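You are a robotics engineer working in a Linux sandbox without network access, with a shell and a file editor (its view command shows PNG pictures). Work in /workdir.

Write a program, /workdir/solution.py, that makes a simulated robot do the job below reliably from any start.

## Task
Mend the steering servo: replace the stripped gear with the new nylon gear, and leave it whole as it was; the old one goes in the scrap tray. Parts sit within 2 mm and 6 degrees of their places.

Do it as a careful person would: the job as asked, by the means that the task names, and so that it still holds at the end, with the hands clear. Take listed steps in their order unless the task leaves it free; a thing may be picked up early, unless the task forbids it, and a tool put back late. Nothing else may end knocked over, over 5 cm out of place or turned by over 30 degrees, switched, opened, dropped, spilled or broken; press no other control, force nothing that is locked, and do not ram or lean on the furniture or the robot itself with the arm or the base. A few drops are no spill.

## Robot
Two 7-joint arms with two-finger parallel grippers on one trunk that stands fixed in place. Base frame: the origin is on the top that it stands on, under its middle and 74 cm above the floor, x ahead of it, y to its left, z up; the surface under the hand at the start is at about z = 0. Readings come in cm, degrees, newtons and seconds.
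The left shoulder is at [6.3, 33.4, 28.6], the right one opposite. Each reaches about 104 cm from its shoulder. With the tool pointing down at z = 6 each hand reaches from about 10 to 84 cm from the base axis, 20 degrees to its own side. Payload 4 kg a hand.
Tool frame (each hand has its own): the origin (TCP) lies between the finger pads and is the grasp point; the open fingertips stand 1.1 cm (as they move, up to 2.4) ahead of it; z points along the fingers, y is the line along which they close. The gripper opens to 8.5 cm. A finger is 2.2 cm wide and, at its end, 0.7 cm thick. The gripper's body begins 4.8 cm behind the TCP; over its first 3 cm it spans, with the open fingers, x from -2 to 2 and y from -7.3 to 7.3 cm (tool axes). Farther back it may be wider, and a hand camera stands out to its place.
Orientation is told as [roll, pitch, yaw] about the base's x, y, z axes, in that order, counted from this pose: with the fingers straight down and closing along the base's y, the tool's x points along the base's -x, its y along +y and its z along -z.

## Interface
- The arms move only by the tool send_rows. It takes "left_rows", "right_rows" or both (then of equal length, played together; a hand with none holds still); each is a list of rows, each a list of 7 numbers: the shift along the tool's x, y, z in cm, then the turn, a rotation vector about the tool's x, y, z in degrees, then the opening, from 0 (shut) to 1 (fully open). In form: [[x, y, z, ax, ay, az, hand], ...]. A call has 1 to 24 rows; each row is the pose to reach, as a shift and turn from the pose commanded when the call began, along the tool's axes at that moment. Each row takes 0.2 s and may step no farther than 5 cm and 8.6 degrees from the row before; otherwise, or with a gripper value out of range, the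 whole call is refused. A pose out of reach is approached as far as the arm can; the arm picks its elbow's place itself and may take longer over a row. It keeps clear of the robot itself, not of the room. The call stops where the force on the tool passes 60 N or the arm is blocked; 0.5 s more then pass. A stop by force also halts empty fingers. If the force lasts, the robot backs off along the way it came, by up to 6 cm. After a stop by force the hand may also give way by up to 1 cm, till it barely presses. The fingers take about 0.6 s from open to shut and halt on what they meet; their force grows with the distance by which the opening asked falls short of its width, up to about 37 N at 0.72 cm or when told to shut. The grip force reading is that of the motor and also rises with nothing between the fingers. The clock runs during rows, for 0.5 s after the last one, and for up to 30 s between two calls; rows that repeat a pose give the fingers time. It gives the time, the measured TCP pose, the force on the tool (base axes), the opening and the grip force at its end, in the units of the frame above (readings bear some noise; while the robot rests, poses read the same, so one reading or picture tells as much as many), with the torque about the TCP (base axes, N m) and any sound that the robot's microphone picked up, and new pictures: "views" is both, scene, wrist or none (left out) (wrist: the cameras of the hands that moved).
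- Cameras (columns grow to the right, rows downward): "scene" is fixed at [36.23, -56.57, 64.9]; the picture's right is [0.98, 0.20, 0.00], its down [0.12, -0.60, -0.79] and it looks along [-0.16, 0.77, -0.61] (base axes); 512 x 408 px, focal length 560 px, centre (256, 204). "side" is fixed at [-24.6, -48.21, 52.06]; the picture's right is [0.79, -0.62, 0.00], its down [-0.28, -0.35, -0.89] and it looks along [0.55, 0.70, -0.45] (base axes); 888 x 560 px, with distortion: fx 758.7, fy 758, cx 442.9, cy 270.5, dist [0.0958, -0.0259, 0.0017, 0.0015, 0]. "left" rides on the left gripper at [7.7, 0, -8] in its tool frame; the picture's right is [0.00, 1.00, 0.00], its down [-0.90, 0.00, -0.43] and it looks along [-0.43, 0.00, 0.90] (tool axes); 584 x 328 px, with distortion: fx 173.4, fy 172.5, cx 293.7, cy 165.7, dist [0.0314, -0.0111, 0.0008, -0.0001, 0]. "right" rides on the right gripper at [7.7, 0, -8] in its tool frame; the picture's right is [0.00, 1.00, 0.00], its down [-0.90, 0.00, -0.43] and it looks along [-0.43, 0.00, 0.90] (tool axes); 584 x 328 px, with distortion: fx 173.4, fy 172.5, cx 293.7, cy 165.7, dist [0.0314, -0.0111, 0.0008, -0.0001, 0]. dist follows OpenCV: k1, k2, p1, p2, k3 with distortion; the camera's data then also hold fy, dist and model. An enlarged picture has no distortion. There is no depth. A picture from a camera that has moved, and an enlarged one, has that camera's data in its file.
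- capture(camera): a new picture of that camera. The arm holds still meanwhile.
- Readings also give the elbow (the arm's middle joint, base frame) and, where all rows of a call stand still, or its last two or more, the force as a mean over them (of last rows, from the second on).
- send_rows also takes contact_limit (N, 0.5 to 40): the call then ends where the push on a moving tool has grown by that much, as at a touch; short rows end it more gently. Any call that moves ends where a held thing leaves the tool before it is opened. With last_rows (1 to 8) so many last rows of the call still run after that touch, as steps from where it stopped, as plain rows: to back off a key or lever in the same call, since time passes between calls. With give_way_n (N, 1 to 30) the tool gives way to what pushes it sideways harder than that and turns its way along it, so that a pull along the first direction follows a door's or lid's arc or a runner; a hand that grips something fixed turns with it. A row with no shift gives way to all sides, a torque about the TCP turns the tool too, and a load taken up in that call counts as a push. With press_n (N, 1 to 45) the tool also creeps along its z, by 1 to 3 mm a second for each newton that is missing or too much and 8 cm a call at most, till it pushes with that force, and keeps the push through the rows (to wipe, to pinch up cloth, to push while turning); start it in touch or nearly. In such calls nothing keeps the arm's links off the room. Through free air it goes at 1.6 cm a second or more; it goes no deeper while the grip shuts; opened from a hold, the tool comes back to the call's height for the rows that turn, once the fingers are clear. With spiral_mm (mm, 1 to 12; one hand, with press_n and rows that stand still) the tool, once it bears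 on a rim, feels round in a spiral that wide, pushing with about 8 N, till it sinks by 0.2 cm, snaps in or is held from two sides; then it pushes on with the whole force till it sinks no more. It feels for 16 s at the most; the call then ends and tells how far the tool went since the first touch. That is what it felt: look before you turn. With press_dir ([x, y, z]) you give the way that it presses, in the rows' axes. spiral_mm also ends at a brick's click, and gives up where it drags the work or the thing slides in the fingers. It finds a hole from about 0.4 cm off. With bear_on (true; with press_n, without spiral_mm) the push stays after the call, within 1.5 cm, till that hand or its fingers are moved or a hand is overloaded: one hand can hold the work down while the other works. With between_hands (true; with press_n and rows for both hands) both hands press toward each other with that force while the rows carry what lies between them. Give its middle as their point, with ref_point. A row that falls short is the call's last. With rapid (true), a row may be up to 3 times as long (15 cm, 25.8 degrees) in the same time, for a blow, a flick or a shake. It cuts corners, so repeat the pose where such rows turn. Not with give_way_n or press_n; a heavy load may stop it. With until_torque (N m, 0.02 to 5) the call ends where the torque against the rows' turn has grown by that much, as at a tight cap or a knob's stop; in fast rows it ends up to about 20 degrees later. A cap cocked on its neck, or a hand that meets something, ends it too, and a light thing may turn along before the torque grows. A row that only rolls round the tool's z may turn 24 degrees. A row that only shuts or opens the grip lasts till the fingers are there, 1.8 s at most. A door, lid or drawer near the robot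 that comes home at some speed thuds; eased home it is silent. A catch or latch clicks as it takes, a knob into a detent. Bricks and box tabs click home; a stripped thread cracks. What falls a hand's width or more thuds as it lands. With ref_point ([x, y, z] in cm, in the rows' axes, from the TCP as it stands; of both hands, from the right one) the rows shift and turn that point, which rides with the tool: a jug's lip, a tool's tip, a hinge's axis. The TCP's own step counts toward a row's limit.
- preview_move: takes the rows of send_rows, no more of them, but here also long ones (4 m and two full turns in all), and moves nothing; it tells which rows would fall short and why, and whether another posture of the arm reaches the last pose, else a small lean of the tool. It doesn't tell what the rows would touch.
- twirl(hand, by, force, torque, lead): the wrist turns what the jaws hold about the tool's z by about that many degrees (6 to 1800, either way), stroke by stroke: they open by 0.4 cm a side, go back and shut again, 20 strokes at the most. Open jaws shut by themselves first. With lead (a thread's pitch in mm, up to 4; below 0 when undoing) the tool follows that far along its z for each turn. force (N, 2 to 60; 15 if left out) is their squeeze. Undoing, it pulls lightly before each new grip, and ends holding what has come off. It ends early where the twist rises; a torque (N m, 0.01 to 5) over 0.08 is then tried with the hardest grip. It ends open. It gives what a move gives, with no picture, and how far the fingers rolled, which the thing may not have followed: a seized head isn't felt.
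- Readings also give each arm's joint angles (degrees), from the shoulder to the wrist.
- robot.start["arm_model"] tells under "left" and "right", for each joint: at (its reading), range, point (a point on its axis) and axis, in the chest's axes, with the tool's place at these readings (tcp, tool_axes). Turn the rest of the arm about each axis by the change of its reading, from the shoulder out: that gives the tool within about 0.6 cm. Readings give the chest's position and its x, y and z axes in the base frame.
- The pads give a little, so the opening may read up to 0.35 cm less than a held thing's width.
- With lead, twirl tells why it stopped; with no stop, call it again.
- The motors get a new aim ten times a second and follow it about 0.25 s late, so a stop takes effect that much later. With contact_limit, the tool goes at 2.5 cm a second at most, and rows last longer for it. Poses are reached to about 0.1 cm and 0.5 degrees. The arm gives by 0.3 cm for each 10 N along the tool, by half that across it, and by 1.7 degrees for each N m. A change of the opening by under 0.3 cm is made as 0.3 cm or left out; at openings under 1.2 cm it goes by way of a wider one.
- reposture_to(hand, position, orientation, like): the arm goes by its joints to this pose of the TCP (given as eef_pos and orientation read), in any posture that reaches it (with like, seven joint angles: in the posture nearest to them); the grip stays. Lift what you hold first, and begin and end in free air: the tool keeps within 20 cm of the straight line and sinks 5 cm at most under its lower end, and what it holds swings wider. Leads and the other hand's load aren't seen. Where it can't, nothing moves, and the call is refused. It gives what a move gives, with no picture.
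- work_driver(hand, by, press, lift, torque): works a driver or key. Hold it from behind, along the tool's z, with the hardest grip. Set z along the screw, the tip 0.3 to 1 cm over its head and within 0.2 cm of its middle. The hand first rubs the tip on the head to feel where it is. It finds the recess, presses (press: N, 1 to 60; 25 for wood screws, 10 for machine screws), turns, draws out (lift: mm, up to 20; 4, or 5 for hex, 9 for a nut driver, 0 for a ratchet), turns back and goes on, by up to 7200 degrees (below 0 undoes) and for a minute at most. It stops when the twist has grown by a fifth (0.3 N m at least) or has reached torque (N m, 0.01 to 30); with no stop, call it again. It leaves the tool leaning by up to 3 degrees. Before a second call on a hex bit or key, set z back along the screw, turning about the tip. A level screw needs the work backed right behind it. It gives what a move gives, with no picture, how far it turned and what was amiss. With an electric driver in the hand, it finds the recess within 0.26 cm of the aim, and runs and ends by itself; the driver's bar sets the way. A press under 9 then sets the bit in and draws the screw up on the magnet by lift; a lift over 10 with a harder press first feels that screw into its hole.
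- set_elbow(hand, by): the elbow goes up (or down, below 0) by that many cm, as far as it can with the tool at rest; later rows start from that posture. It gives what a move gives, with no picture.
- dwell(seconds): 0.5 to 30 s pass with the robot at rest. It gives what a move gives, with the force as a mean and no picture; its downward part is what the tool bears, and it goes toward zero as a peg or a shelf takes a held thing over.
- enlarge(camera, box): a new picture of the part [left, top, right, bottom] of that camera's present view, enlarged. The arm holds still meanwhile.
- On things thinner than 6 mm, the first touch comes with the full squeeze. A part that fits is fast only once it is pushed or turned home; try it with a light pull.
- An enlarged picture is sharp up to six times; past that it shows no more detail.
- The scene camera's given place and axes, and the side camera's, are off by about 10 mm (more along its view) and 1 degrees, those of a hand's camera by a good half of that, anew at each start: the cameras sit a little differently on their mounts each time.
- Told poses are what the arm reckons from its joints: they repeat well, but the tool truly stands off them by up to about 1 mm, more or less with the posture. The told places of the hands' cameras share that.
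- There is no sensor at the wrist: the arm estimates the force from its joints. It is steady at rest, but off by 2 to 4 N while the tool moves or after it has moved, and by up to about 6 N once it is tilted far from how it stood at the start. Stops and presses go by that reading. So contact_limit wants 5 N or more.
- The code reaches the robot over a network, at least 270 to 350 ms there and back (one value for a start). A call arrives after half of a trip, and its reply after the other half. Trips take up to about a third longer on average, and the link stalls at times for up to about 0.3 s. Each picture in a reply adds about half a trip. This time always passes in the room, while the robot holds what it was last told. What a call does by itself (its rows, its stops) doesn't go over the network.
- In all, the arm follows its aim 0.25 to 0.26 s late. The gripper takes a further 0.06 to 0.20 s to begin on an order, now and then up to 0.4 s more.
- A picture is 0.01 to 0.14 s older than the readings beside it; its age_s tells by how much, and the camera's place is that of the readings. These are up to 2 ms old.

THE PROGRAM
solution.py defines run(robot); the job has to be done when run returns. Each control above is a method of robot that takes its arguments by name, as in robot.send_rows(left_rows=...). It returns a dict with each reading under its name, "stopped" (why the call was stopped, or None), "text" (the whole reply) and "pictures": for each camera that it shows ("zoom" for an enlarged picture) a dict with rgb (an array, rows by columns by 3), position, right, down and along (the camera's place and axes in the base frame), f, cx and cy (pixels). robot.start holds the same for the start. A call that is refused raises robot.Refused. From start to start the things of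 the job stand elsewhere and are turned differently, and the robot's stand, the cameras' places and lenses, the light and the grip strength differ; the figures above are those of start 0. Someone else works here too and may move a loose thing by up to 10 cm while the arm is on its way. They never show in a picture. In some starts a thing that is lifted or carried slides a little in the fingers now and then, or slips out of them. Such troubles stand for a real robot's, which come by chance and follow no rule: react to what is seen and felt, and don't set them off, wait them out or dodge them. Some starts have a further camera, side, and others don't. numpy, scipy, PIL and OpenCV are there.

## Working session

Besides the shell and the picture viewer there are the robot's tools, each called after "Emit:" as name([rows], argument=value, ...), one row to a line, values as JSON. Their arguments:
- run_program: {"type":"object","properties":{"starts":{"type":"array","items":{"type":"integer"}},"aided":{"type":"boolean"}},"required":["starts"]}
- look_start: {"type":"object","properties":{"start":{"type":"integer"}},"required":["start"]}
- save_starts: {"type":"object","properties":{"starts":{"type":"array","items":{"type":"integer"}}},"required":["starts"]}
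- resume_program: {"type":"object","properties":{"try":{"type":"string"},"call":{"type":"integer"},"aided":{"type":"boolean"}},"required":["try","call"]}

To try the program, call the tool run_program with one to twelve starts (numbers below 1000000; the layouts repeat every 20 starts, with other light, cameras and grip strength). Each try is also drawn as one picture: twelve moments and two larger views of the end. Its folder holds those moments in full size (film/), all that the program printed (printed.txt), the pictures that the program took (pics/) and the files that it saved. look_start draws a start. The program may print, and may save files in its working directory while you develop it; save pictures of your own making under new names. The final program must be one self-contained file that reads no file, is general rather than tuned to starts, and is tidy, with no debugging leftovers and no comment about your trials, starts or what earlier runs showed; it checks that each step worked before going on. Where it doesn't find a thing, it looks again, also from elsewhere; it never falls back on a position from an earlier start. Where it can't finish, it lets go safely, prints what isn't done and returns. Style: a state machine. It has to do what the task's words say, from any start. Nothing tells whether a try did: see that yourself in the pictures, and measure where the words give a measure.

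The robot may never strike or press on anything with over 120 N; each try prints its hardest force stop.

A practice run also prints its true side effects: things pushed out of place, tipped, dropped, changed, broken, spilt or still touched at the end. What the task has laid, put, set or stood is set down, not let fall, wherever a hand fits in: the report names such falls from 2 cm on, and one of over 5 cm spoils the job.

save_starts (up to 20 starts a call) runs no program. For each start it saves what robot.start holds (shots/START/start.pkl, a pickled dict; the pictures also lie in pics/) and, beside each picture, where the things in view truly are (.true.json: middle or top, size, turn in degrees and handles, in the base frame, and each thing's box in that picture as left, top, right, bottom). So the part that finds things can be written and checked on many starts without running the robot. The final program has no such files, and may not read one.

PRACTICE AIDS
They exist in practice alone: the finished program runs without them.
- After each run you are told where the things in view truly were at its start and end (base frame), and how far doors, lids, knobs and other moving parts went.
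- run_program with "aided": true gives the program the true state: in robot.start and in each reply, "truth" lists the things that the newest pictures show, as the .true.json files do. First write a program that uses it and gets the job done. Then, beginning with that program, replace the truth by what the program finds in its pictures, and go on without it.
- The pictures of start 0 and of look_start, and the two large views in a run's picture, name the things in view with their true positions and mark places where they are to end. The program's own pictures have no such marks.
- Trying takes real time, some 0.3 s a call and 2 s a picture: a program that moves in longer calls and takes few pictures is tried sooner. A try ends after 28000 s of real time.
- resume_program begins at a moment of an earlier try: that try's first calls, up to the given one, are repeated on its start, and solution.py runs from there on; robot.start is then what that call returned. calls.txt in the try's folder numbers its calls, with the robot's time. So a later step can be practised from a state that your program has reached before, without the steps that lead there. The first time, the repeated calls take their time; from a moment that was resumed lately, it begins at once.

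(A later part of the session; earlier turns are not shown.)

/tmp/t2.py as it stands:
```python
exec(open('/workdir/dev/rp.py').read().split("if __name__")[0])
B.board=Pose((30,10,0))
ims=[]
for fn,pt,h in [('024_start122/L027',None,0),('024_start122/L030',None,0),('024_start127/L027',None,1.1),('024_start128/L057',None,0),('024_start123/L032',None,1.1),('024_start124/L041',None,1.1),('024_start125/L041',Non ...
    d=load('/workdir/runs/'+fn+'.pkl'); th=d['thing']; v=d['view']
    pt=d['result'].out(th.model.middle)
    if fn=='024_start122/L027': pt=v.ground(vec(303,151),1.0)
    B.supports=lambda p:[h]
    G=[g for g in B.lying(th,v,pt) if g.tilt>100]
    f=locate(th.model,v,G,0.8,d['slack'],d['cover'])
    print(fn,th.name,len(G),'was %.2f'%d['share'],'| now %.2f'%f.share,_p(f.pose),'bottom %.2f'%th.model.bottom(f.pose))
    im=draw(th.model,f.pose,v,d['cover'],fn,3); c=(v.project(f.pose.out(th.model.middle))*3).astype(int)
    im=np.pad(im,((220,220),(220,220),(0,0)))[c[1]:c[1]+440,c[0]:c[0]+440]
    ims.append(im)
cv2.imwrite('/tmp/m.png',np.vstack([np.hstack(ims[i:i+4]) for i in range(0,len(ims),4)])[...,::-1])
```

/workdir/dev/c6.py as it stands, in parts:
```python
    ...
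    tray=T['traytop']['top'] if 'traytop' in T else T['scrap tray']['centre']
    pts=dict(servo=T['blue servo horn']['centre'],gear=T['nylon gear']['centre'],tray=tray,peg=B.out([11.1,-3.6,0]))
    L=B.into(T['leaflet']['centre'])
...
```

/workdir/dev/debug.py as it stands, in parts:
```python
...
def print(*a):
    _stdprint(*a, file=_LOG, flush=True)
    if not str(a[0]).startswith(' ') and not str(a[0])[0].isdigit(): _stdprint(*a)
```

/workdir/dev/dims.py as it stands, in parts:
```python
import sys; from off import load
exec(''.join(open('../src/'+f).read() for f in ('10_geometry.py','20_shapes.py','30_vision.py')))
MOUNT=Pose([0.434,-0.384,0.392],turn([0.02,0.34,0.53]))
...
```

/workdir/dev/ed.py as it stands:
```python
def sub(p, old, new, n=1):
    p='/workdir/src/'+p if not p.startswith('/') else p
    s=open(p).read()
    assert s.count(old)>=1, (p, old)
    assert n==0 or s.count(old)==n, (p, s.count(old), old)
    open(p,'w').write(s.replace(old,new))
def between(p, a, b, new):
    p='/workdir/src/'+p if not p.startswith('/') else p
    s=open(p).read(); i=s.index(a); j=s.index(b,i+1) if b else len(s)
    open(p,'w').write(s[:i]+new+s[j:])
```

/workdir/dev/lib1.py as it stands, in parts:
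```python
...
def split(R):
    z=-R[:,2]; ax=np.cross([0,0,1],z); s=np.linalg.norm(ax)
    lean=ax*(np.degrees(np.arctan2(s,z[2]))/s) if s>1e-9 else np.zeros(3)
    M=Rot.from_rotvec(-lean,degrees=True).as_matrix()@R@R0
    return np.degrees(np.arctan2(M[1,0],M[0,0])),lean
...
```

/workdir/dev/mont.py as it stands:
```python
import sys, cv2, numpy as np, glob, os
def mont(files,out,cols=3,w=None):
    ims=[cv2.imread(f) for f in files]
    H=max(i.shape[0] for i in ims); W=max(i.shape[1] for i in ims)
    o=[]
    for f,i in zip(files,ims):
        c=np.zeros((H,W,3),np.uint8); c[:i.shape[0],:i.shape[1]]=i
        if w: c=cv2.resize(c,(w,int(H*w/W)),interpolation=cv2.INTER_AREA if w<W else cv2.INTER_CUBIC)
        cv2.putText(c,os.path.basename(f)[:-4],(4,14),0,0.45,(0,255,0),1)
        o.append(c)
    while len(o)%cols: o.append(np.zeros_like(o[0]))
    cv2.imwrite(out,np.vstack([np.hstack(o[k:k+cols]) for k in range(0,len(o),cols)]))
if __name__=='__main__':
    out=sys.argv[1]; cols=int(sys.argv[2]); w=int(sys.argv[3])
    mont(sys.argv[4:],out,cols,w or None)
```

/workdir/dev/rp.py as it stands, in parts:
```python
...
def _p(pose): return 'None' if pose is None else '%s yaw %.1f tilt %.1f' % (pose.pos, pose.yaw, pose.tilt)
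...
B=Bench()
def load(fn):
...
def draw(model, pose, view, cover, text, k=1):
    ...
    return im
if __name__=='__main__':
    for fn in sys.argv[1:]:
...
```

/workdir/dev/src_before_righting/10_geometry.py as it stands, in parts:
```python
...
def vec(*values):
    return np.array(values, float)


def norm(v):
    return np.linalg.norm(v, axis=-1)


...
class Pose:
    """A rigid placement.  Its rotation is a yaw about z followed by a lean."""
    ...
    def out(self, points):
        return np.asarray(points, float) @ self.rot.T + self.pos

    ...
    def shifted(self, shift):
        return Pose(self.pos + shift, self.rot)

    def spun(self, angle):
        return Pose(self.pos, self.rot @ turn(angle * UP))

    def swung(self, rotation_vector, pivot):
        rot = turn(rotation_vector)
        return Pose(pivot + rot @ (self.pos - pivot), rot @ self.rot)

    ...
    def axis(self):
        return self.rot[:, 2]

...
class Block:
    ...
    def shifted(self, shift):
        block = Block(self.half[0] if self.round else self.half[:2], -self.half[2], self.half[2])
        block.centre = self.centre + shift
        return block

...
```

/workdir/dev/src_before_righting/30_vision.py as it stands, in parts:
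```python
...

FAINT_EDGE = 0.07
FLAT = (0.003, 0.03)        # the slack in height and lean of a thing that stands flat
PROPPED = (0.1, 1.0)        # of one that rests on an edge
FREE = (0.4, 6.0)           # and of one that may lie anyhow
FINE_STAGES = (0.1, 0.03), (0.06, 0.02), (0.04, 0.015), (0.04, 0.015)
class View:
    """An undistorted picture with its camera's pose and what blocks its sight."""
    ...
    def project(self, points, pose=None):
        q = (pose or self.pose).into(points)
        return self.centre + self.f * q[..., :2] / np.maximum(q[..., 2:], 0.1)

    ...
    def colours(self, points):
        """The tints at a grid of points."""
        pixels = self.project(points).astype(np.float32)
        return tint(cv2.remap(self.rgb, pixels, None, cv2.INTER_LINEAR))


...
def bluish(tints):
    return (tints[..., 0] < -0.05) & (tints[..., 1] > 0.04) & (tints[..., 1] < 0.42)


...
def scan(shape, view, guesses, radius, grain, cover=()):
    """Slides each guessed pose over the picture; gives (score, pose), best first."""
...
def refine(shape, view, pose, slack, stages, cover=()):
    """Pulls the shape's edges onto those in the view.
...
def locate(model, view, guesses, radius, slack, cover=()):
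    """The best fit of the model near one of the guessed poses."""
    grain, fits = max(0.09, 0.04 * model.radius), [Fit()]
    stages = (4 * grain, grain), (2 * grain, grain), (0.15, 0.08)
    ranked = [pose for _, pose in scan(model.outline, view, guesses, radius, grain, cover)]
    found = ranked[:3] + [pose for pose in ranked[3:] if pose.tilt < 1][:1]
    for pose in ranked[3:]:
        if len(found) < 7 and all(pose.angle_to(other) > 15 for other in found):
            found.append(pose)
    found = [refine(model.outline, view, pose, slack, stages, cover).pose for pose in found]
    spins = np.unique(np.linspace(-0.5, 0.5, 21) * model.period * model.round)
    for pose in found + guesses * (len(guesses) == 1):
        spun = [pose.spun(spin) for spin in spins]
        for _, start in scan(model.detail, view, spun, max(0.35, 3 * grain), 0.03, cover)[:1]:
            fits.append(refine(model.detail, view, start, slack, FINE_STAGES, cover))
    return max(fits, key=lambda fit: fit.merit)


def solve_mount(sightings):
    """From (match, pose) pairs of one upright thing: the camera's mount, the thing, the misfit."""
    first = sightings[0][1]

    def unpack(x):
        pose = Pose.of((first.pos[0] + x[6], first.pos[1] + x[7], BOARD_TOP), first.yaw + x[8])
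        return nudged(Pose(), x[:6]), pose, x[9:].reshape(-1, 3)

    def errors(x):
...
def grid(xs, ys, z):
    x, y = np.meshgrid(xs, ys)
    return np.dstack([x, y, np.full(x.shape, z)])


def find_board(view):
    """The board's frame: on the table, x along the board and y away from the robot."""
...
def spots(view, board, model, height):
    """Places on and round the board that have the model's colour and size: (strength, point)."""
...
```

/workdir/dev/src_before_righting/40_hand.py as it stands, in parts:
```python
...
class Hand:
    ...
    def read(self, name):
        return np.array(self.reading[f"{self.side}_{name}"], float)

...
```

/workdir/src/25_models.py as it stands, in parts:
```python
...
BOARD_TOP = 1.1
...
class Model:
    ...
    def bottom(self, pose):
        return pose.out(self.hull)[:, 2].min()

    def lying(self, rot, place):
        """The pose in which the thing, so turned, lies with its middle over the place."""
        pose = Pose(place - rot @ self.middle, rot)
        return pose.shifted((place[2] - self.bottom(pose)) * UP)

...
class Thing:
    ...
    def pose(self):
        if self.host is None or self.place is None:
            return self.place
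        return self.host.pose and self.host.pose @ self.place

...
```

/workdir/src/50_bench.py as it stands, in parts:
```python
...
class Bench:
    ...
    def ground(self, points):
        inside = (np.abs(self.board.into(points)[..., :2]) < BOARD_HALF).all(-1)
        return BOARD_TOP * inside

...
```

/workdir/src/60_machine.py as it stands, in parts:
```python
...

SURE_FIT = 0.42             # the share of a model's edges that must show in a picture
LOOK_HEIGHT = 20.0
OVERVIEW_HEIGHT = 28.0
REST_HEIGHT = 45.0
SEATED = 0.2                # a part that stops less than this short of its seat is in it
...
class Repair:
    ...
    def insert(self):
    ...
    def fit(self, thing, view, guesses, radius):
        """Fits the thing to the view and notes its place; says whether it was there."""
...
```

View /tmp/m.png

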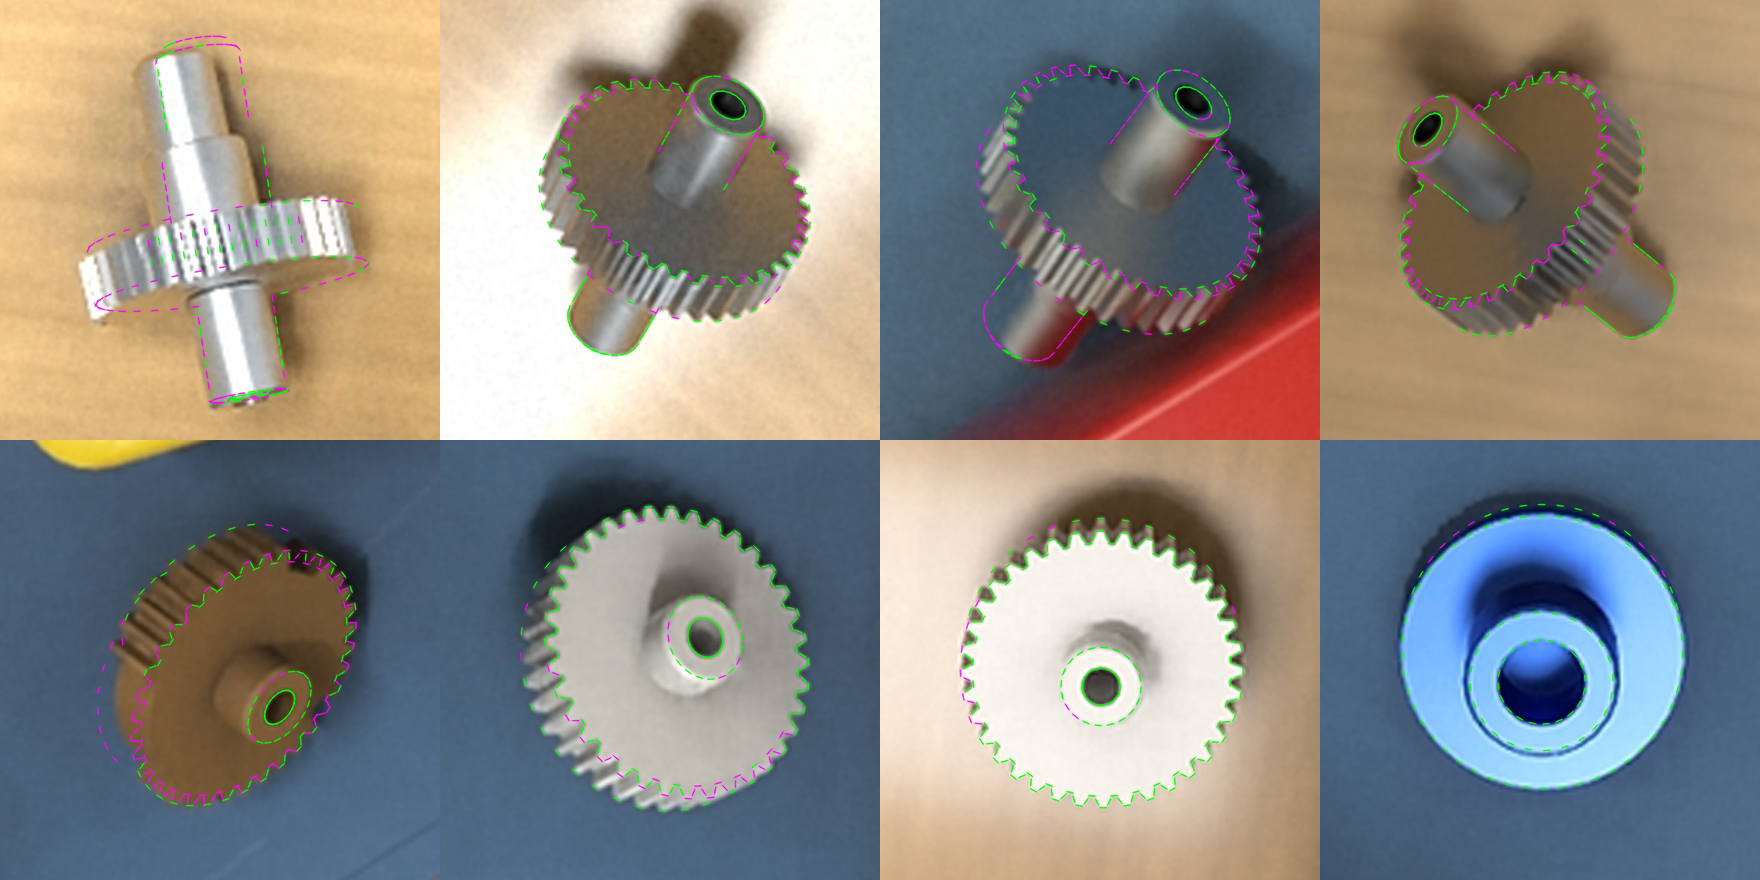

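```bash
cd /workdir && cat > /tmp/t3.py <<'EOF'
exec(open('/workdir/dev/rp.py').read().split("if __name__")[0])
B.board=Pose((30,10,0))
ims=[]; rng=np.random.default_rng(0)
for fn,pt,h in [('024_start122/L027',None,0),('024_start122/L030',None,0),('024_start127/L027',None,1.1),('024_start128/L057',None,0)]:
    d=load('/workdir/runs/'+fn+'.pkl'); th=d['thing']; v=d['view']; m=th.model
    pt=d['result'].out(th.model.middle)
    if fn=='024_start122/L027': pt=v.ground(vec(303,151),1.0)
    B.supports=lambda p:[h]
    G=[g for g in B.lying(th,v,pt) if g.tilt>100]
    f=locate(th.model,v,G,0.8,d['slack'],d['cover']); best=f
    for k in range(250):
        p=best.pose.swung(rng.normal(0,3,3),best.pose.out(m.middle)).spun(rng.uniform(-5,5)).shifted(rng.normal(0,.1,3))
        g=refine(m.detail,v,p,FREE,FINE_STAGES,d['cover'])
        if g.merit>best.merit: best=g
    print(fn,'%.2f'%f.share,_p(f.pose),'| best %.2f'%best.share,best.visible,_p(best.pose),'bottom %.2f'%m.bottom(best.pose),'ang %.1f'%np.degrees(np.arccos(best.pose.axis@f.pose.axis)))
    im=draw(th.model,best.pose,v,d['cover'],fn,3); c=(v.project(f.pose.out(th.model.middle))*3).astype(int)
    ims.append(np.pad(im,((220,220),(220,220),(0,0)))[c[1]:c[1]+440,c[0]:c[0]+440])
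cv2.imwrite('/tmp/m.png',np.hstack(ims)[...,::-1])
EOF
python /tmp/t3.py
```

```text
024_start122/L027 0.38 [21.96 11.27  1.82] yaw -118.6 tilt 114.5 | best 0.56 179 [21.93 11.32  1.93] yaw -122.4 tilt 111.1 bottom 0.21 ang 5.8
024_start122/L030 0.61 [22.06 11.19  1.63] yaw -117.5 tilt 114.6 | best 0.61 230 [22.06 11.19  1.63] yaw -117.5 tilt 114.6 bottom -0.14 ang 0.0
024_start127/L027 0.36 [31.18  6.22  3.08] yaw 2.3 tilt 115.9 | best 0.54 232 [31.2   6.18  2.87] yaw 19.1 tilt 114.9 bottom 1.08 ang 2.6
024_start128/L057 0.49 [14.4   7.69  1.61] yaw -33.9 tilt 114.5 | best 0.50 239 [14.37  7.69  1.45] yaw -25.8 tilt 113.9 bottom -0.32 ang 0.7
```

View /tmp/m.png

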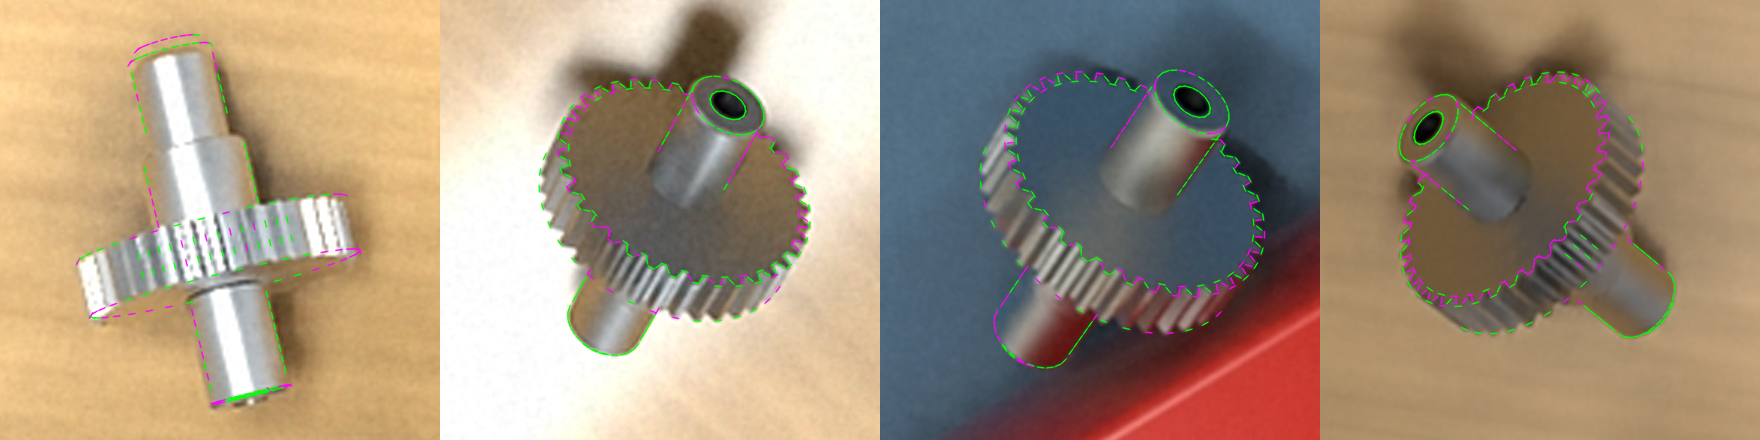

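```bash
cd /workdir && cat > /tmp/e4.py <<'EOF'
import sys; sys.path.insert(0,'/workdir/dev')
from ed import *
V='30_vision.py'
sub(V,'''            fits.append(refine(model.detail, view, start, slack, FINE_STAGES, cover))
    return max(fits, key=lambda fit: fit.merit)
''','''            fits.append(refine(model.detail, view, start, slack, FINE_STAGES, cover))
    best = max(fits, key=lambda fit: fit.merit)
    for _ in range(2):
        if model.round and slack is FREE and DOUBTFUL_FIT < best.share < 0.55:
            middle = best.pose.out(model.middle)
            near = [best.pose.swung(best.pose.rot @ vec(x, y, spin), middle)
                    for x in range(-6, 7, 3) for y in range(-6, 7, 3) for spin in (-4, -2, 0, 2, 4)]
            fits += [refine(model.detail, view, start, slack, FINE_STAGES, cover)
                     for _, start in scan(model.detail, view, near, 0.3, 0.03, cover)[:6]]
            best = max(fits, key=lambda fit: fit.merit)
    return best
''')
sub(V,"FAINT_EDGE = 0.07\n","SURE_FIT = 0.42             # the share of a model's edges that must show in a picture\nDOUBTFUL_FIT = 0.24         # and the share that is worth a closer look\nFAINT_EDGE = 0.07\n")
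sub('60_machine.py',"SURE_FIT = 0.42             # the share of a model's edges that must show in a picture\n","")
EOF
python /tmp/e4.py; sed -i 's/d\[.slack.\],d/FREE,d/' /tmp/t2.py; python /tmp/t2.py; ls runs/024_start127/pics | tail -32 | head -30 | tr '\n' ' '; cat runs/024_start127/pics/$(ls runs/024_start127/pics | grep json | tail -1) | head -c 600
```

```text
024_start122/L027 output gear 16 was 0.45 | now 0.55 [22.01 11.28  1.8 ] yaw -111.4 tilt 114.3 bottom 0.03
024_start122/L030 output gear 16 was 0.59 | now 0.61 [22.06 11.19  1.63] yaw -117.5 tilt 114.6 bottom -0.14
024_start127/L027 output gear 16 was 0.24 | now 0.55 [31.19  6.18  2.9 ] yaw 9.1 tilt 115.1 bottom 1.11
024_start128/L057 output gear 16 was 0.48 | now 0.51 [14.41  7.69  1.58] yaw -35.7 tilt 114.3 bottom -0.19
024_start123/L032 stripped gear 16 was 0.44 | now 0.49 [35.88  0.    2.28] yaw -103.4 tilt 137.9 bottom 0.74
024_start124/L041 nylon gear 16 was 0.76 | now 0.74 [21.83  1.37  2.66] yaw -102.5 tilt 140.0 bottom 1.12
024_start125/L041 nylon gear 16 was 0.88 | now 0.89 [19.92 16.89  1.58] yaw -49.2 tilt 179.1 bottom -0.03
024_start119/L067 servo horn 1 was 0.76 | now 0.84 [35.86  8.33  2.38] yaw 140.2 tilt 179.7 bottom 1.12
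159_zoom.json 159_zoom.png 163_zoom.json 163_zoom.png 167_zoom.json 167_zoom.png 171_zoom.json 171_zoom.png 175_zoom.json 175_zoom.png 179_zoom.json 179_zoom.png 184_zoom.json 184_zoom.png 188_zoom.json 188_zoom.png 192_zoom.json 192_zoom.png 195_zoom.json 195_zoom.png 206_zoom.json 206_zoom.png 210_zoom.json 210_zoom.png 214_zoom.json 214_zoom.png 219_zoom.json 219_zoom.png 223_zoom.json 223_zoom.png {"position": [-17.45, -33.66, 73.49], "right": [0.6774, -0.7356, 0.0], "down": [-0.4971, -0.4577, -0.7372], "along": [0.5423, 0.4994, -0.6757], "f": 513.7, "cx": 256.0, "cy": 204.0, "age_s": 0.021}
```

```bash
cd /workdir && sed -i 's/slack is FREE/slack == FREE/' src/30_vision.py && nproc && cat > dev/regress.py <<'EOF'
import os; os.environ['OMP_NUM_THREADS']='1'; os.environ['OPENBLAS_NUM_THREADS']='1'
exec(open('/workdir/dev/rp.py').read().split("if __name__")[0])
cv2.setNumThreads(1)
from multiprocessing import Pool
def one(fn):
    d=load(fn)
    if d['name'] in ('scrap tray','peg'): return None
    f=locate(d['model'],d['view'],d['guesses'],d['radius'],d['slack'],d['cover']); r=d['result']
    m=d['thing'].model.middle
    dd=9 if f.pose is None or r is None else norm(f.pose.out(m)-r.out(m)); da=99 if dd==9 else np.degrees(np.arccos(min(1,f.pose.axis@r.axis)))
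    return dict(fn=fn,name=d['name'],held=d['held']==d['name'],n=len(d['guesses']),was=d['share'],now=f.share,dd=dd,da=da,p=_p(f.pose),q=_p(r))
files=[f for p in sys.argv[1:] for f in sorted(glob.glob('/workdir/runs/%s*/L*.pkl'%p))]
R=[r for r in Pool(os.cpu_count()).map(one,files,8) if r]
json.dump(R,open('/tmp/regress.json','w'))
for key in sorted({(r['name'],r['held']) for r in R}):
    S=[r for r in R if (r['name'],r['held'])==key and r['was']>0.42]
    if S: print(key,len(S),'was %.2f now %.2f min %.2f'%(np.mean([r['was'] for r in S]),np.mean([r['now'] for r in S]),min(r['now'] for r in S)),'dd50 %.3f dd95 %.3f'%tuple(np.percentile([r['dd'] for r in S],[50,95])))
for r in R:
    if (r['was']>0.42)!=(r['now']>0.42) or r['was']>0.42 and (r['dd']>0.25 or r['da']>3): print(r['fn'][14:-4],r['name'],'H'*r['held'],r['n'],'%.2f -> %.2f'%(r['was'],r['now']),'dd %.2f da %.1f'%(r['dd'],r['da']),r['p'])
EOF
time python dev/regress.py 023_ 024_
```

```text
2
('gear cover', False) 116 was 0.86 now 0.86 min 0.39 dd50 0.000 dd95 0.004
('gear cover', True) 81 was 0.84 now 0.84 min 0.76 dd50 0.000 dd95 0.000
('nylon gear', False) 92 was 0.87 now 0.87 min 0.68 dd50 0.000 dd95 0.000
('nylon gear', True) 50 was 0.78 now 0.78 min 0.73 dd50 0.000 dd95 0.000
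('output gear', False) 160 was 0.83 now 0.82 min 0.44 dd50 0.002 dd95 0.014
('output gear', True) 78 was 0.76 now 0.76 min 0.68 dd50 0.001 dd95 0.003
('servo', False) 466 was 0.71 now 0.71 min 0.41 dd50 0.000 dd95 0.008
('servo horn', False) 103 was 0.91 now 0.91 min 0.82 dd50 0.000 dd95 0.000
('servo horn', True) 73 was 0.88 now 0.88 min 0.81 dd50 0.000 dd95 0.000
('stripped gear', False) 82 was 0.66 now 0.67 min 0.49 dd50 0.000 dd95 0.070
('stripped gear', True) 51 was 0.70 now 0.70 min 0.61 dd50 0.000 dd95 0.000
023_start100/L040 stripped gear  1 0.40 -> 0.70 dd 0.30 da 6.9 [12.4  -3.72  0.89] yaw 93.6 tilt 7.8
023_start105/L041 nylon gear H 1 0.36 -> 0.77 dd 0.13 da 7.5 [32.13  7.54 11.51] yaw 21.7 tilt 9.7
023_start105/L057 gear cover  480 0.57 -> 0.79 dd 2.41 da 87.4 [31.57  8.47  2.76] yaw 37.5 tilt 85.7
023_start109/L041 stripped gear  64 0.22 -> 0.61 dd 0.48 da 98.4 [13.58  2.04  1.11] yaw -99.8 tilt 39.3
023_start109/L100 stripped gear  1 0.21 -> 0.55 dd 0.15 da 10.5 [11.97  2.05  1.08] yaw -106.3 tilt 37.6
023_start113/L001 servo  60 0.86 -> 0.68 dd 0.40 da 2.3 [26.7   8.84  1.37] yaw -85.7 tilt 2.7
023_start113/L042 stripped gear  64 0.26 -> 0.55 dd 0.93 da 166.5 [ 14.62 -17.3    0.95] yaw -100.0 tilt 38.8
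023_start113/L043 stripped gear  64 0.50 -> 0.59 dd 0.58 da 2.9 [ 14.69 -17.25   1.13] yaw -70.5 tilt 39.6
023_start118/L001 servo  60 0.71 -> 0.67 dd 0.39 da 1.1 [25.05  4.98  0.74] yaw -81.8 tilt 0.6
024_start119/L066 servo horn  85 0.24 -> 0.46 dd 3.90 da 138.4 [26.42 13.48  2.48] yaw 89.8 tilt 43.2
024_start120/L018 gear cover  240 0.63 -> 0.39 dd 4.26 da 2.5 [28.14 14.42  3.59] yaw 103.4 tilt 178.9
024_start121/L053 servo  3 0.62 -> 0.41 dd 0.52 da 0.4 [35.53 24.05  1.14] yaw -163.8 tilt 0.8
024_start122/L027 output gear  31 0.45 -> 0.55 dd 2.52 da 3.5 [21.96 11.3   1.8 ] yaw -112.0 tilt 111.2
024_start125/L040 nylon gear  128 0.26 -> 0.56 dd 1.76 da 165.1 [28.03  3.91  2.51] yaw 145.8 tilt 131.2
024_start127/L027 output gear  31 0.24 -> 0.55 dd 0.08 da 4.8 [31.2   6.18  2.9 ] yaw 9.0 tilt 115.1
024_start127/L032 output gear  62 0.68 -> 0.44 dd 2.16 da 0.8 [29.05 14.56  3.75] yaw 98.2 tilt 109.0
024_start131/L041 nylon gear H 1 0.50 -> 0.77 dd 0.08 da 5.4 [34.95 10.68 11.63] yaw -83.0 tilt 7.5
024_start131/L057 gear cover  480 0.63 -> 0.61 dd 0.01 da 179.7 [34.57 10.09  2.1 ] yaw 53.6 tilt 1.3
024_start131/L061 gear cover  480 0.86 -> 0.67 dd 0.06 da 179.5 [40.4  24.88  1.18] yaw 50.2 tilt 0.2
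real	2m14.772s
user	4m14.752s
sys	0m9.542s
```

```bash
cd /workdir && cat > dev/redraw.py <<'EOF'
exec(open('/workdir/dev/rp.py').read().split("if __name__")[0])
ims=[]
for fn in sys.argv[1:]:
    d=load('/workdir/runs/'+fn+'.pkl'); f=locate(d['model'],d['view'],d['guesses'],d['radius'],d['slack'],d['cover'])
    print(fn,d['name'],'%.2f'%f.share,f.visible,_p(f.pose))
    ims.append(draw(d['model'],f.pose,d['view'],d['cover'],fn+' %.2f'%f.share))
while len(ims)%3: ims.append(ims[0]*0)
cv2.imwrite('/tmp/m.png',np.vstack([np.hstack(ims[i:i+3]) for i in range(0,len(ims),3)])[...,::-1])
EOF
python dev/redraw.py 023_start105/L057 023_start113/L001 024_start119/L066 024_start121/L053 024_start125/L040 024_start127/L032 024_start131/L057 024_start131/L061 023_start118/L001
```

```text
023_start105/L057 gear cover 0.79 63 [31.57  8.47  2.76] yaw 37.5 tilt 85.7
023_start113/L001 servo 0.68 300 [26.7   8.84  1.37] yaw -85.7 tilt 2.7
024_start119/L066 servo horn 0.46 14 [26.42 13.48  2.48] yaw 89.8 tilt 43.2
024_start121/L053 servo 0.41 320 [35.53 24.05  1.14] yaw -163.8 tilt 0.8
024_start125/L040 nylon gear 0.56 44 [28.03  3.91  2.51] yaw 145.8 tilt 131.2
024_start127/L032 output gear 0.44 107 [29.05 14.56  3.75] yaw 98.2 tilt 109.0
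024_start131/L057 gear cover 0.61 44 [34.57 10.09  2.1 ] yaw 53.6 tilt 1.3
024_start131/L061 gear cover 0.67 84 [40.4  24.88  1.18] yaw 50.2 tilt 0.2
023_start118/L001 servo 0.67 340 [25.05  4.98  0.74] yaw -81.8 tilt 0.6
```

View /tmp/m.png

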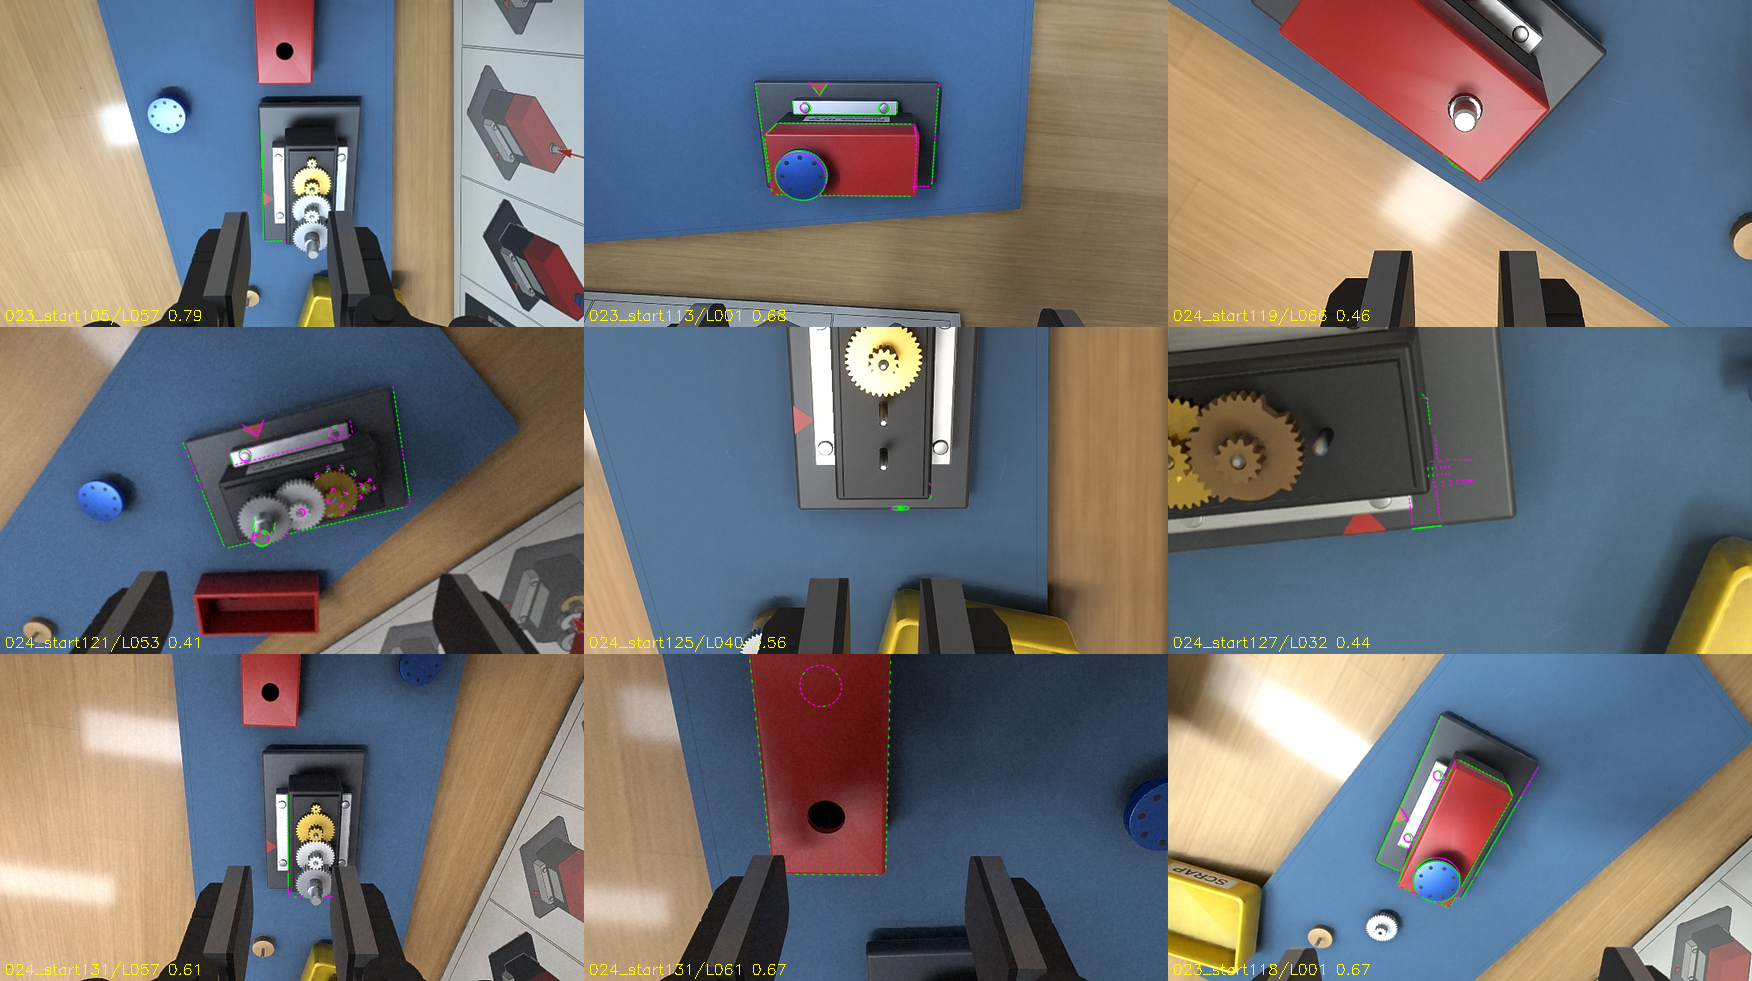

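```bash
cd /workdir && cat > /tmp/e5.py <<'EOF'
import sys; sys.path.insert(0,'/workdir/dev')
from ed import *
V='30_vision.py'
sub(V,'''            best = max(fits, key=lambda fit: fit.merit)
    return best
''','''            best = max(fits, key=lambda fit: fit.merit)
    if model.period == 360 and best.pose:
        reversed_fit = refine(model.detail, view, best.pose.spun(180), slack, FINE_STAGES, cover)
        if reversed_fit.fitting > best.fitting + 8:
            return reversed_fit
    return best
''')
EOF
python /tmp/e5.py; cat > dev/spottest.py <<'EOF'
exec(open('/workdir/dev/rp.py').read().split("if __name__")[0])
import re,os
from PIL import Image
NAMES={'servo horn':'blue servo horn'}
def overviews(run):
    for j in sorted(glob.glob('/workdir/runs/%s/pics/*_zoom.json'%run)):
        c=json.load(open(j))
        if c['f']<180 and c['position'][2]>33:
            c['rgb']=np.array(Image.open(j[:-4]+'png').convert('RGB')); yield j,View(c)
def truth(run):
    t=open('/workdir/runs/%s/log.txt'%run).read(); l=[l for l in t.split('\n') if 'TRUE' in l][-1]
    return {m[0].strip():vec(*eval(m[1])) for m in re.findall(r'([a-z ]+) (\[[^\]]*\])',l.replace('TRUE',''))}
if __name__=='__main__':
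    ims=[]
    for run in ['024_start122','024_start127','024_start128']:
        T=truth(run); O=list(overviews(run))
        for j,v in O[1:]:
            b=find_board(v) or b; th=B.output
            S=sorted(spots(v,b,th.model,BOARD_TOP+0.6*th.model.height),key=lambda s:-s[0]); px=v.project(T['output gear'])
            r=[(k,round(s,2)) for k,(s,p) in enumerate(S) if norm(v.project(p)-px)<12]
            print(run,os.path.basename(j),len(S),r)
            im=v.rgb.copy(); cv2.circle(im,tuple(px.astype(int)),14,(0,255,0),1)
            for k,(s,p) in enumerate(S[:8]): cv2.putText(im,str(k),tuple(v.project(p).astype(int)),0,0.4,(255,0,0),1)
            ims.append(im)
    ims=ims[:12]
    while len(ims)%3: ims.append(ims[0]*0)
    cv2.imwrite('/tmp/m.png',np.vstack([np.hstack(ims[i:i+3]) for i in range(0,len(ims),3)])[...,::-1])
EOF
python dev/spottest.py
```

```text
Traceback (most recent call last):
  File "/workdir/dev/spottest.py", line 18, in <module>
    b=find_board(v) or b; th=B.output
                       ^
NameError: name 'b' is not defined. Did you mean: 'B'?
```

```bash
cd /workdir && sed -i 's/T=truth(run); O=list(overviews(run))/T=truth(run); O=list(overviews(run)); print([(os.path.basename(j),v.pose.pos[2],bool(find_board(v))) for j,v in O]); b=next(filter(None,(find_board(v) for j,v in O)))/' dev/spottest.py && python dev/spottest.py
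```

```text
[('010_zoom.json', np.float64(36.07), False), ('044_zoom.json', np.float64(35.93), False), ('053_zoom.json', np.float64(35.96), False), ('063_zoom.json', np.float64(36.06), False), ('155_zoom.json', np.float64(35.95), False), ('171_zoom.json', np.float64(36.01), False), ('187_zoom.json', np.float64(35.98), False)]Traceback (most recent call last):
  File "/workdir/dev/spottest.py", line 16, in <module>
    T=truth(run); O=list(overviews(run)); print([(os.path.basename(j),v.pose.pos[2],bool(find_board(v))) for j,v in O]); b=next(filter(None,(find_board(v) for j,v in O)))
                                                                                                                           ~~~~^^^^^^^^^^^^^^^^^^^^^^^^^^^^^^^^^^^^^^^^^^^
StopIteration
```

```bash
cd /workdir && cat runs/024_start122/pics/155_zoom.json; python dev/mont.py /tmp/m.png 3 584 runs/024_start122/pics/{010,044,053,155,171,187}_zoom.png; grep -n board runs/024_start122/log.txt | head
```

```text
{"position": [34.23, 16.0, 35.95], "right": [0.9063, -0.4226, -0.005], "down": [-0.3788, -0.8175, 0.4338], "along": [-0.1874, -0.3913, -0.901], "f": 158.0, "cx": 295.7, "cy": 167.8, "age_s": 0.025}2:      board [35.83  9.58 -0.  ] yaw -129.9 tilt 0.0 rest [12.62 57.65 45.  ] yaw 14.8 tilt 0.1
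```

View /tmp/m.png

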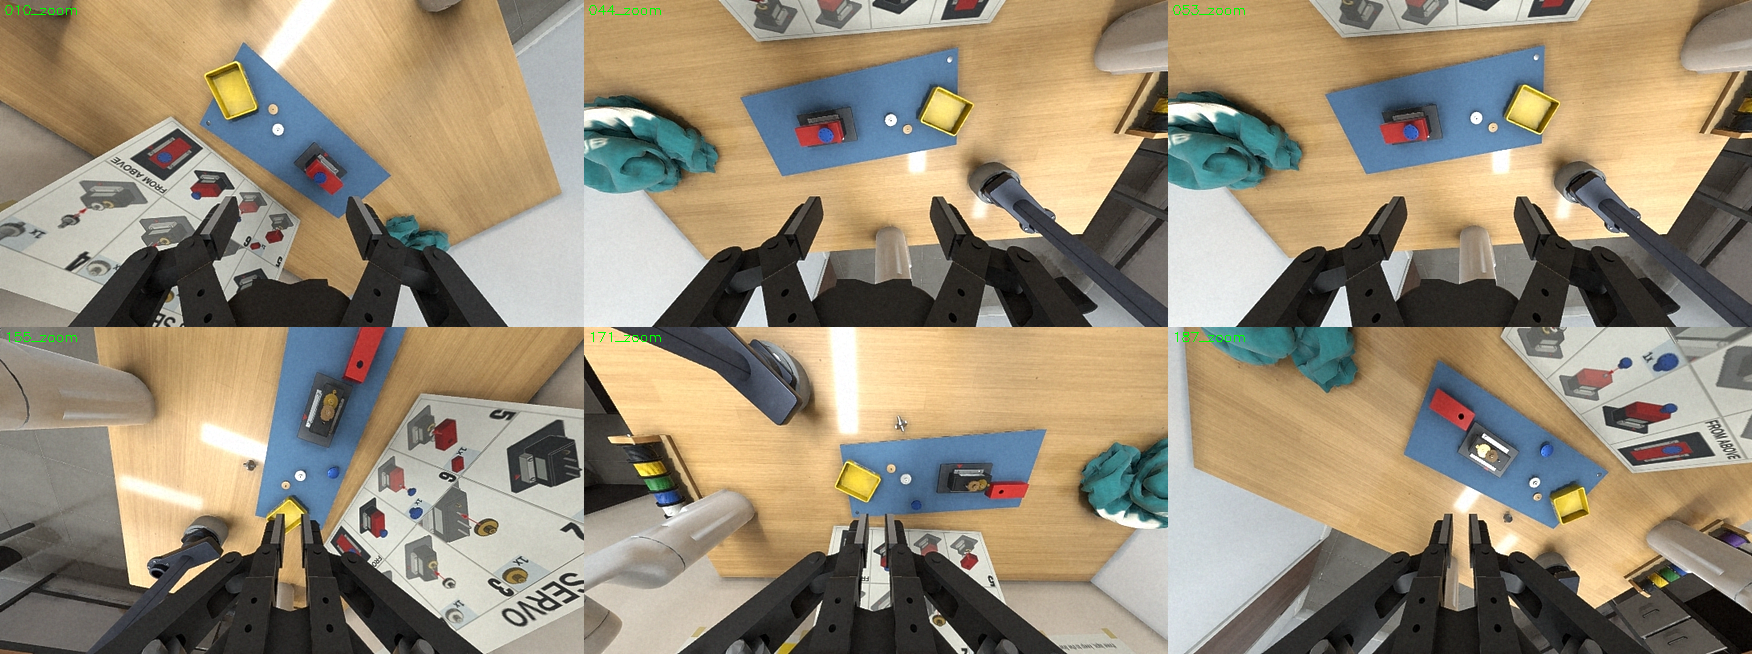

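```bash
cd /workdir && cat > /tmp/t4.py <<'EOF'
exec(open('/workdir/dev/spottest.py').read().split("if __name__=='__main__':\n    ims")[0])
_r=refine
def refine(*a):
    f=_r(*a); print('   share %.2f'%f.share,_p(f.pose)); return f
for run in ['024_start122','024_start127','024_start128','024_start125']:
  for j,v in list(overviews(run))[:3]:
    step=.4; points = grid(np.arange(-10, 75, step), np.arange(-45, 55, step), BOARD_TOP)
    t=v.colours(points); blue=bluish(t).astype(np.uint8)
    n,l=cv2.connectedComponents(cv2.morphologyEx(blue, cv2.MORPH_OPEN, np.ones((5, 5))))
    print(j[-30:],[(int((l==k).sum()*.16),np.round(cv2.minAreaRect(points[l==k][:,:2].astype(np.float32))[1],1)) for k in range(1,n) if (l==k).sum()>600], np.percentile(t[blue>0][:,1],[50,95]))
    print('   ',_p(find_board(v)))
EOF
python /tmp/t4.py
```

```text
24_start122/pics/010_zoom.json [(605, array([42.5, 18.4]))] [0.23 0.25]
   share 0.42 [35.56  9.2  -0.  ] yaw 50.2 tilt 0.0
    None
24_start122/pics/044_zoom.json [(620, array([42.8, 18.4]))] [0.23 0.25]
   share 0.51 [35.51 10.2  -0.  ] yaw 50.2 tilt 0.0
    None
24_start122/pics/053_zoom.json [(621, array([42.8, 18.4]))] [0.23 0.25]
   share 0.50 [35.54 10.21  0.  ] yaw 50.2 tilt 0.0
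    None
24_start127/pics/008_zoom.json [(586, array([18.3, 42.9]))] [0.17 0.18]
   share 0.59 [30.28  5.87 -0.  ] yaw 91.9 tilt 0.0
    [30.28  5.87 -0.  ] yaw -88.1 tilt 0.0
24_start127/pics/042_zoom.json [(624, array([18.4, 43. ]))] [0.17 0.18]
   share 0.60 [30.27  7.41 -0.  ] yaw 91.8 tilt 0.0
    [30.27  7.41 -0.  ] yaw -88.2 tilt 0.0
24_start127/pics/051_zoom.json [(625, array([18.4, 43. ]))] [0.17 0.18]
   share 0.58 [30.25  7.41 -0.  ] yaw 91.8 tilt 0.0
    [30.25  7.41 -0.  ] yaw -88.2 tilt 0.0
24_start128/pics/008_zoom.json [(649, array([44.3, 19. ]))] [0.23 0.25]
   share 0.77 [32.1  11.59  0.  ] yaw 77.5 tilt 0.0
    [32.1  11.59  0.  ] yaw -102.5 tilt 0.0
24_start128/pics/043_zoom.json [(640, array([44.2, 19.2]))] [0.22 0.24]
   share 0.86 [31.12 11.9   0.  ] yaw 77.5 tilt 0.0
    [31.12 11.9   0.  ] yaw -102.5 tilt 0.0
24_start128/pics/052_zoom.json [(641, array([44.3, 19.2]))] [0.22 0.24]
   share 0.89 [31.12 11.84  0.  ] yaw 77.5 tilt 0.0
    [31.12 11.84  0.  ] yaw -102.5 tilt 0.0
24_start125/pics/003_zoom.json [(648, array([43.7, 18.9]))] [0.21 0.23]
   share 0.88 [29.68 10.11 -0.  ] yaw 43.1 tilt 0.0
    [29.68 10.11 -0.  ] yaw -136.9 tilt 0.0
24_start125/pics/014_zoom.json [(620, array([43.7, 18.6]))] [0.21 0.23]
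   share 0.88 [29.52  9.99 -0.  ] yaw 43.0 tilt 0.0
    [29.52  9.99 -0.  ] yaw -137.0 tilt 0.0
24_start125/pics/047_zoom.json [(639, array([43.7, 18.7]))] [0.21 0.23]
   share 0.89 [29.42  8.7  -0.  ] yaw 43.1 tilt 0.0
    [29.42  8.7  -0.  ] yaw -136.9 tilt 0.0
```

```bash
cd /workdir && python - <<'EOF'
import json,glob
for s in range(20):
    T={}
    for f in glob.glob(f'shots/{s}/pics/*.true.json')+glob.glob(f'shots/{s}/*.true.json'):
        d=json.load(open(f)); d=d if isinstance(d,list) else d.get('things',d)
        for x in d: T[x['name']]=x
    print(s,[(n[:6],x.get('size')) for n,x in T.items() if n in('repair board','scrap tray','nylon gear','leaflet','gear cover')], [n for n in T if n not in ('repair board','scrap tray','nylon gear','leaflet','gear cover','steering servo','blue servo horn')])
EOF
```

```text
0 [('nylon ', [2.3, 2.3, 1.6]), ('gear c', [8.0, 3.5, 2.5]), ('scrap ', [7.6, 6.0]), ('leafle', [42.0, 19.3, 26.5]), ('repair', [44.0, 19.0, 2.7])] ['teal club t-shirt']
1 [('nylon ', [2.3, 2.3, 1.6]), ('gear c', [8.0, 3.5, 2.5]), ('scrap ', [8.5, 7.0, 2.6]), ('leafle', [42.0, 19.3, 26.5]), ('repair', [44.0, 19.0, 2.7])] ['teal club t-shirt']
2 [('nylon ', [2.3, 2.3, 1.6]), ('gear c', [8.0, 3.5, 2.5]), ('scrap ', [8.5, 7.0, 2.6]), ('leafle', [42.0, 19.3, 26.5]), ('repair', [44.0, 19.0, 2.7])] ['teal club t-shirt']
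3 [('nylon ', [2.3, 2.3, 1.6]), ('gear c', [8.0, 3.5, 2.5]), ('scrap ', [8.5, 7.0, 2.6]), ('leafle', [42.0, 19.3, 26.5]), ('repair', [44.0, 19.0, 2.7])] ['teal club t-shirt']
4 [('nylon ', [2.3, 2.3, 1.6]), ('gear c', [8.0, 3.5, 2.5]), ('scrap ', [8.5, 7.0, 2.6]), ('leafle', [42.0, 19.3, 26.5]), ('repair', [44.0, 19.0, 2.7])] []
5 [('nylon ', [2.3, 2.3, 1.6]), ('gear c', [8.0, 3.5, 2.5]), ('scrap ', [8.5, 7.0, 2.6]), ('leafle', [42.0, 19.3, 26.5]), ('repair', [44.0, 19.0, 2.7])] ['teal club t-shirt']
6 [('nylon ', [2.3, 2.3, 1.6]), ('gear c', [8.0, 3.5, 2.5]), ('scrap ', [8.5, 7.0, 2.6]), ('leafle', [42.0, 19.3, 26.5]), ('repair', [44.0, 19.0, 2.7])] ['teal club t-shirt']
7 [('nylon ', [2.3, 2.3, 1.6]), ('gear c', [8.0, 3.5, 2.5]), ('scrap ', [8.5, 7.0, 2.6]), ('leafle', [42.0, 19.3, 26.5]), ('repair', [44.0, 19.0, 2.7])] ['teal club t-shirt']
8 [('nylon ', [2.3, 2.3, 1.6]), ('gear c', [8.0, 3.5, 2.5]), ('scrap ', [8.5, 7.0, 2.6]), ('repair', [44.0, 19.0, 2.7]), ('leafle', [42.0, 19.3, 26.5])] ['teal club t-shirt']
9 [('nylon ', [2.3, 2.3, 1.6]), ('gear c', [8.0, 3.5, 2.5]), ('scrap ', [8.5, 7.0, 2.6]), ('leafle', [42.0, 19.3, 26.5]), ('repair', [44.0, 19.0, 2.7])] ['teal club t-shirt']
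10 [('nylon ', [2.3, 2.3, 1.6]), ('gear c', [8.0, 3.5, 2.5]), ('scrap ', [8.5, 7.0, 2.6]), ('leafle', [42.0, 19.3, 26.5]), ('repair', [44.0, 19.0, 2.7])] ['teal club t-shirt']
11 [('nylon ', [2.3, 2.3, 1.6]), ('gear c', [8.0, 3.5, 2.5]), ('scrap ', [8.5, 7.0, 2.6]), ('leafle', [42.0, 19.3, 26.5]), ('repair', [44.0, 19.0, 2.7])] []
12 [('nylon ', [2.3, 2.3, 1.6]), ('gear c', [8.0, 3.5, 2.5]), ('scrap ', [8.5, 7.0, 2.6]), ('leafle', [42.0, 19.3, 26.5]), ('repair', [44.0, 19.0, 2.7])] ['teal club t-shirt']
13 [('nylon ', [2.3, 2.3, 1.6]), ('gear c', [8.0, 3.5, 2.5]), ('scrap ', [8.5, 7.0, 2.6]), ('leafle', [42.0, 19.3, 26.5]), ('repair', [44.0, 19.0, 2.7])] ['teal club t-shirt']
14 [('nylon ', [2.3, 2.3, 1.6]), ('gear c', [8.0, 3.5, 2.5]), ('scrap ', [8.5, 7.0, 2.6]), ('leafle', [42.0, 19.3, 26.5]), ('repair', [44.0, 19.0, 2.7])] ['teal club t-shirt']
15 [('nylon ', [2.3, 2.3, 1.6]), ('gear c', [8.0, 3.5, 2.5]), ('scrap ', [8.5, 7.0, 2.6]), ('leafle', [42.0, 19.3, 26.5]), ('repair', [44.0, 19.0, 2.7])] ['teal club t-shirt']
16 [('nylon ', [2.3, 2.3, 1.6]), ('gear c', [8.0, 3.5, 2.5]), ('scrap ', [8.5, 7.0, 2.6]), ('leafle', [42.0, 19.3, 26.5]), ('repair', [44.0, 19.0, 2.7])] []
17 [('nylon ', [2.3, 2.3, 1.6]), ('gear c', [8.0, 3.5, 2.5]), ('scrap ', [7.6, 6.0]), ('leafle', [42.0, 19.3, 26.5]), ('repair', [44.0, 19.0, 2.7])] ['teal club t-shirt']
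18 [('nylon ', [2.3, 2.3, 1.6]), ('gear c', [8.0, 3.5, 2.5]), ('scrap ', [8.5, 7.0, 2.6]), ('leafle', [42.0, 19.3, 26.5]), ('repair', [44.0, 19.0, 2.7])] ['teal club t-shirt']
19 [('nylon ', [2.3, 2.3, 1.6]), ('gear c', [8.0, 3.5, 2.5]), ('scrap ', [8.5, 7.0, 2.6]), ('leafle', [42.0, 19.3, 26.5]), ('repair', [44.0, 19.0, 2.7])] ['teal club t-shirt']
```

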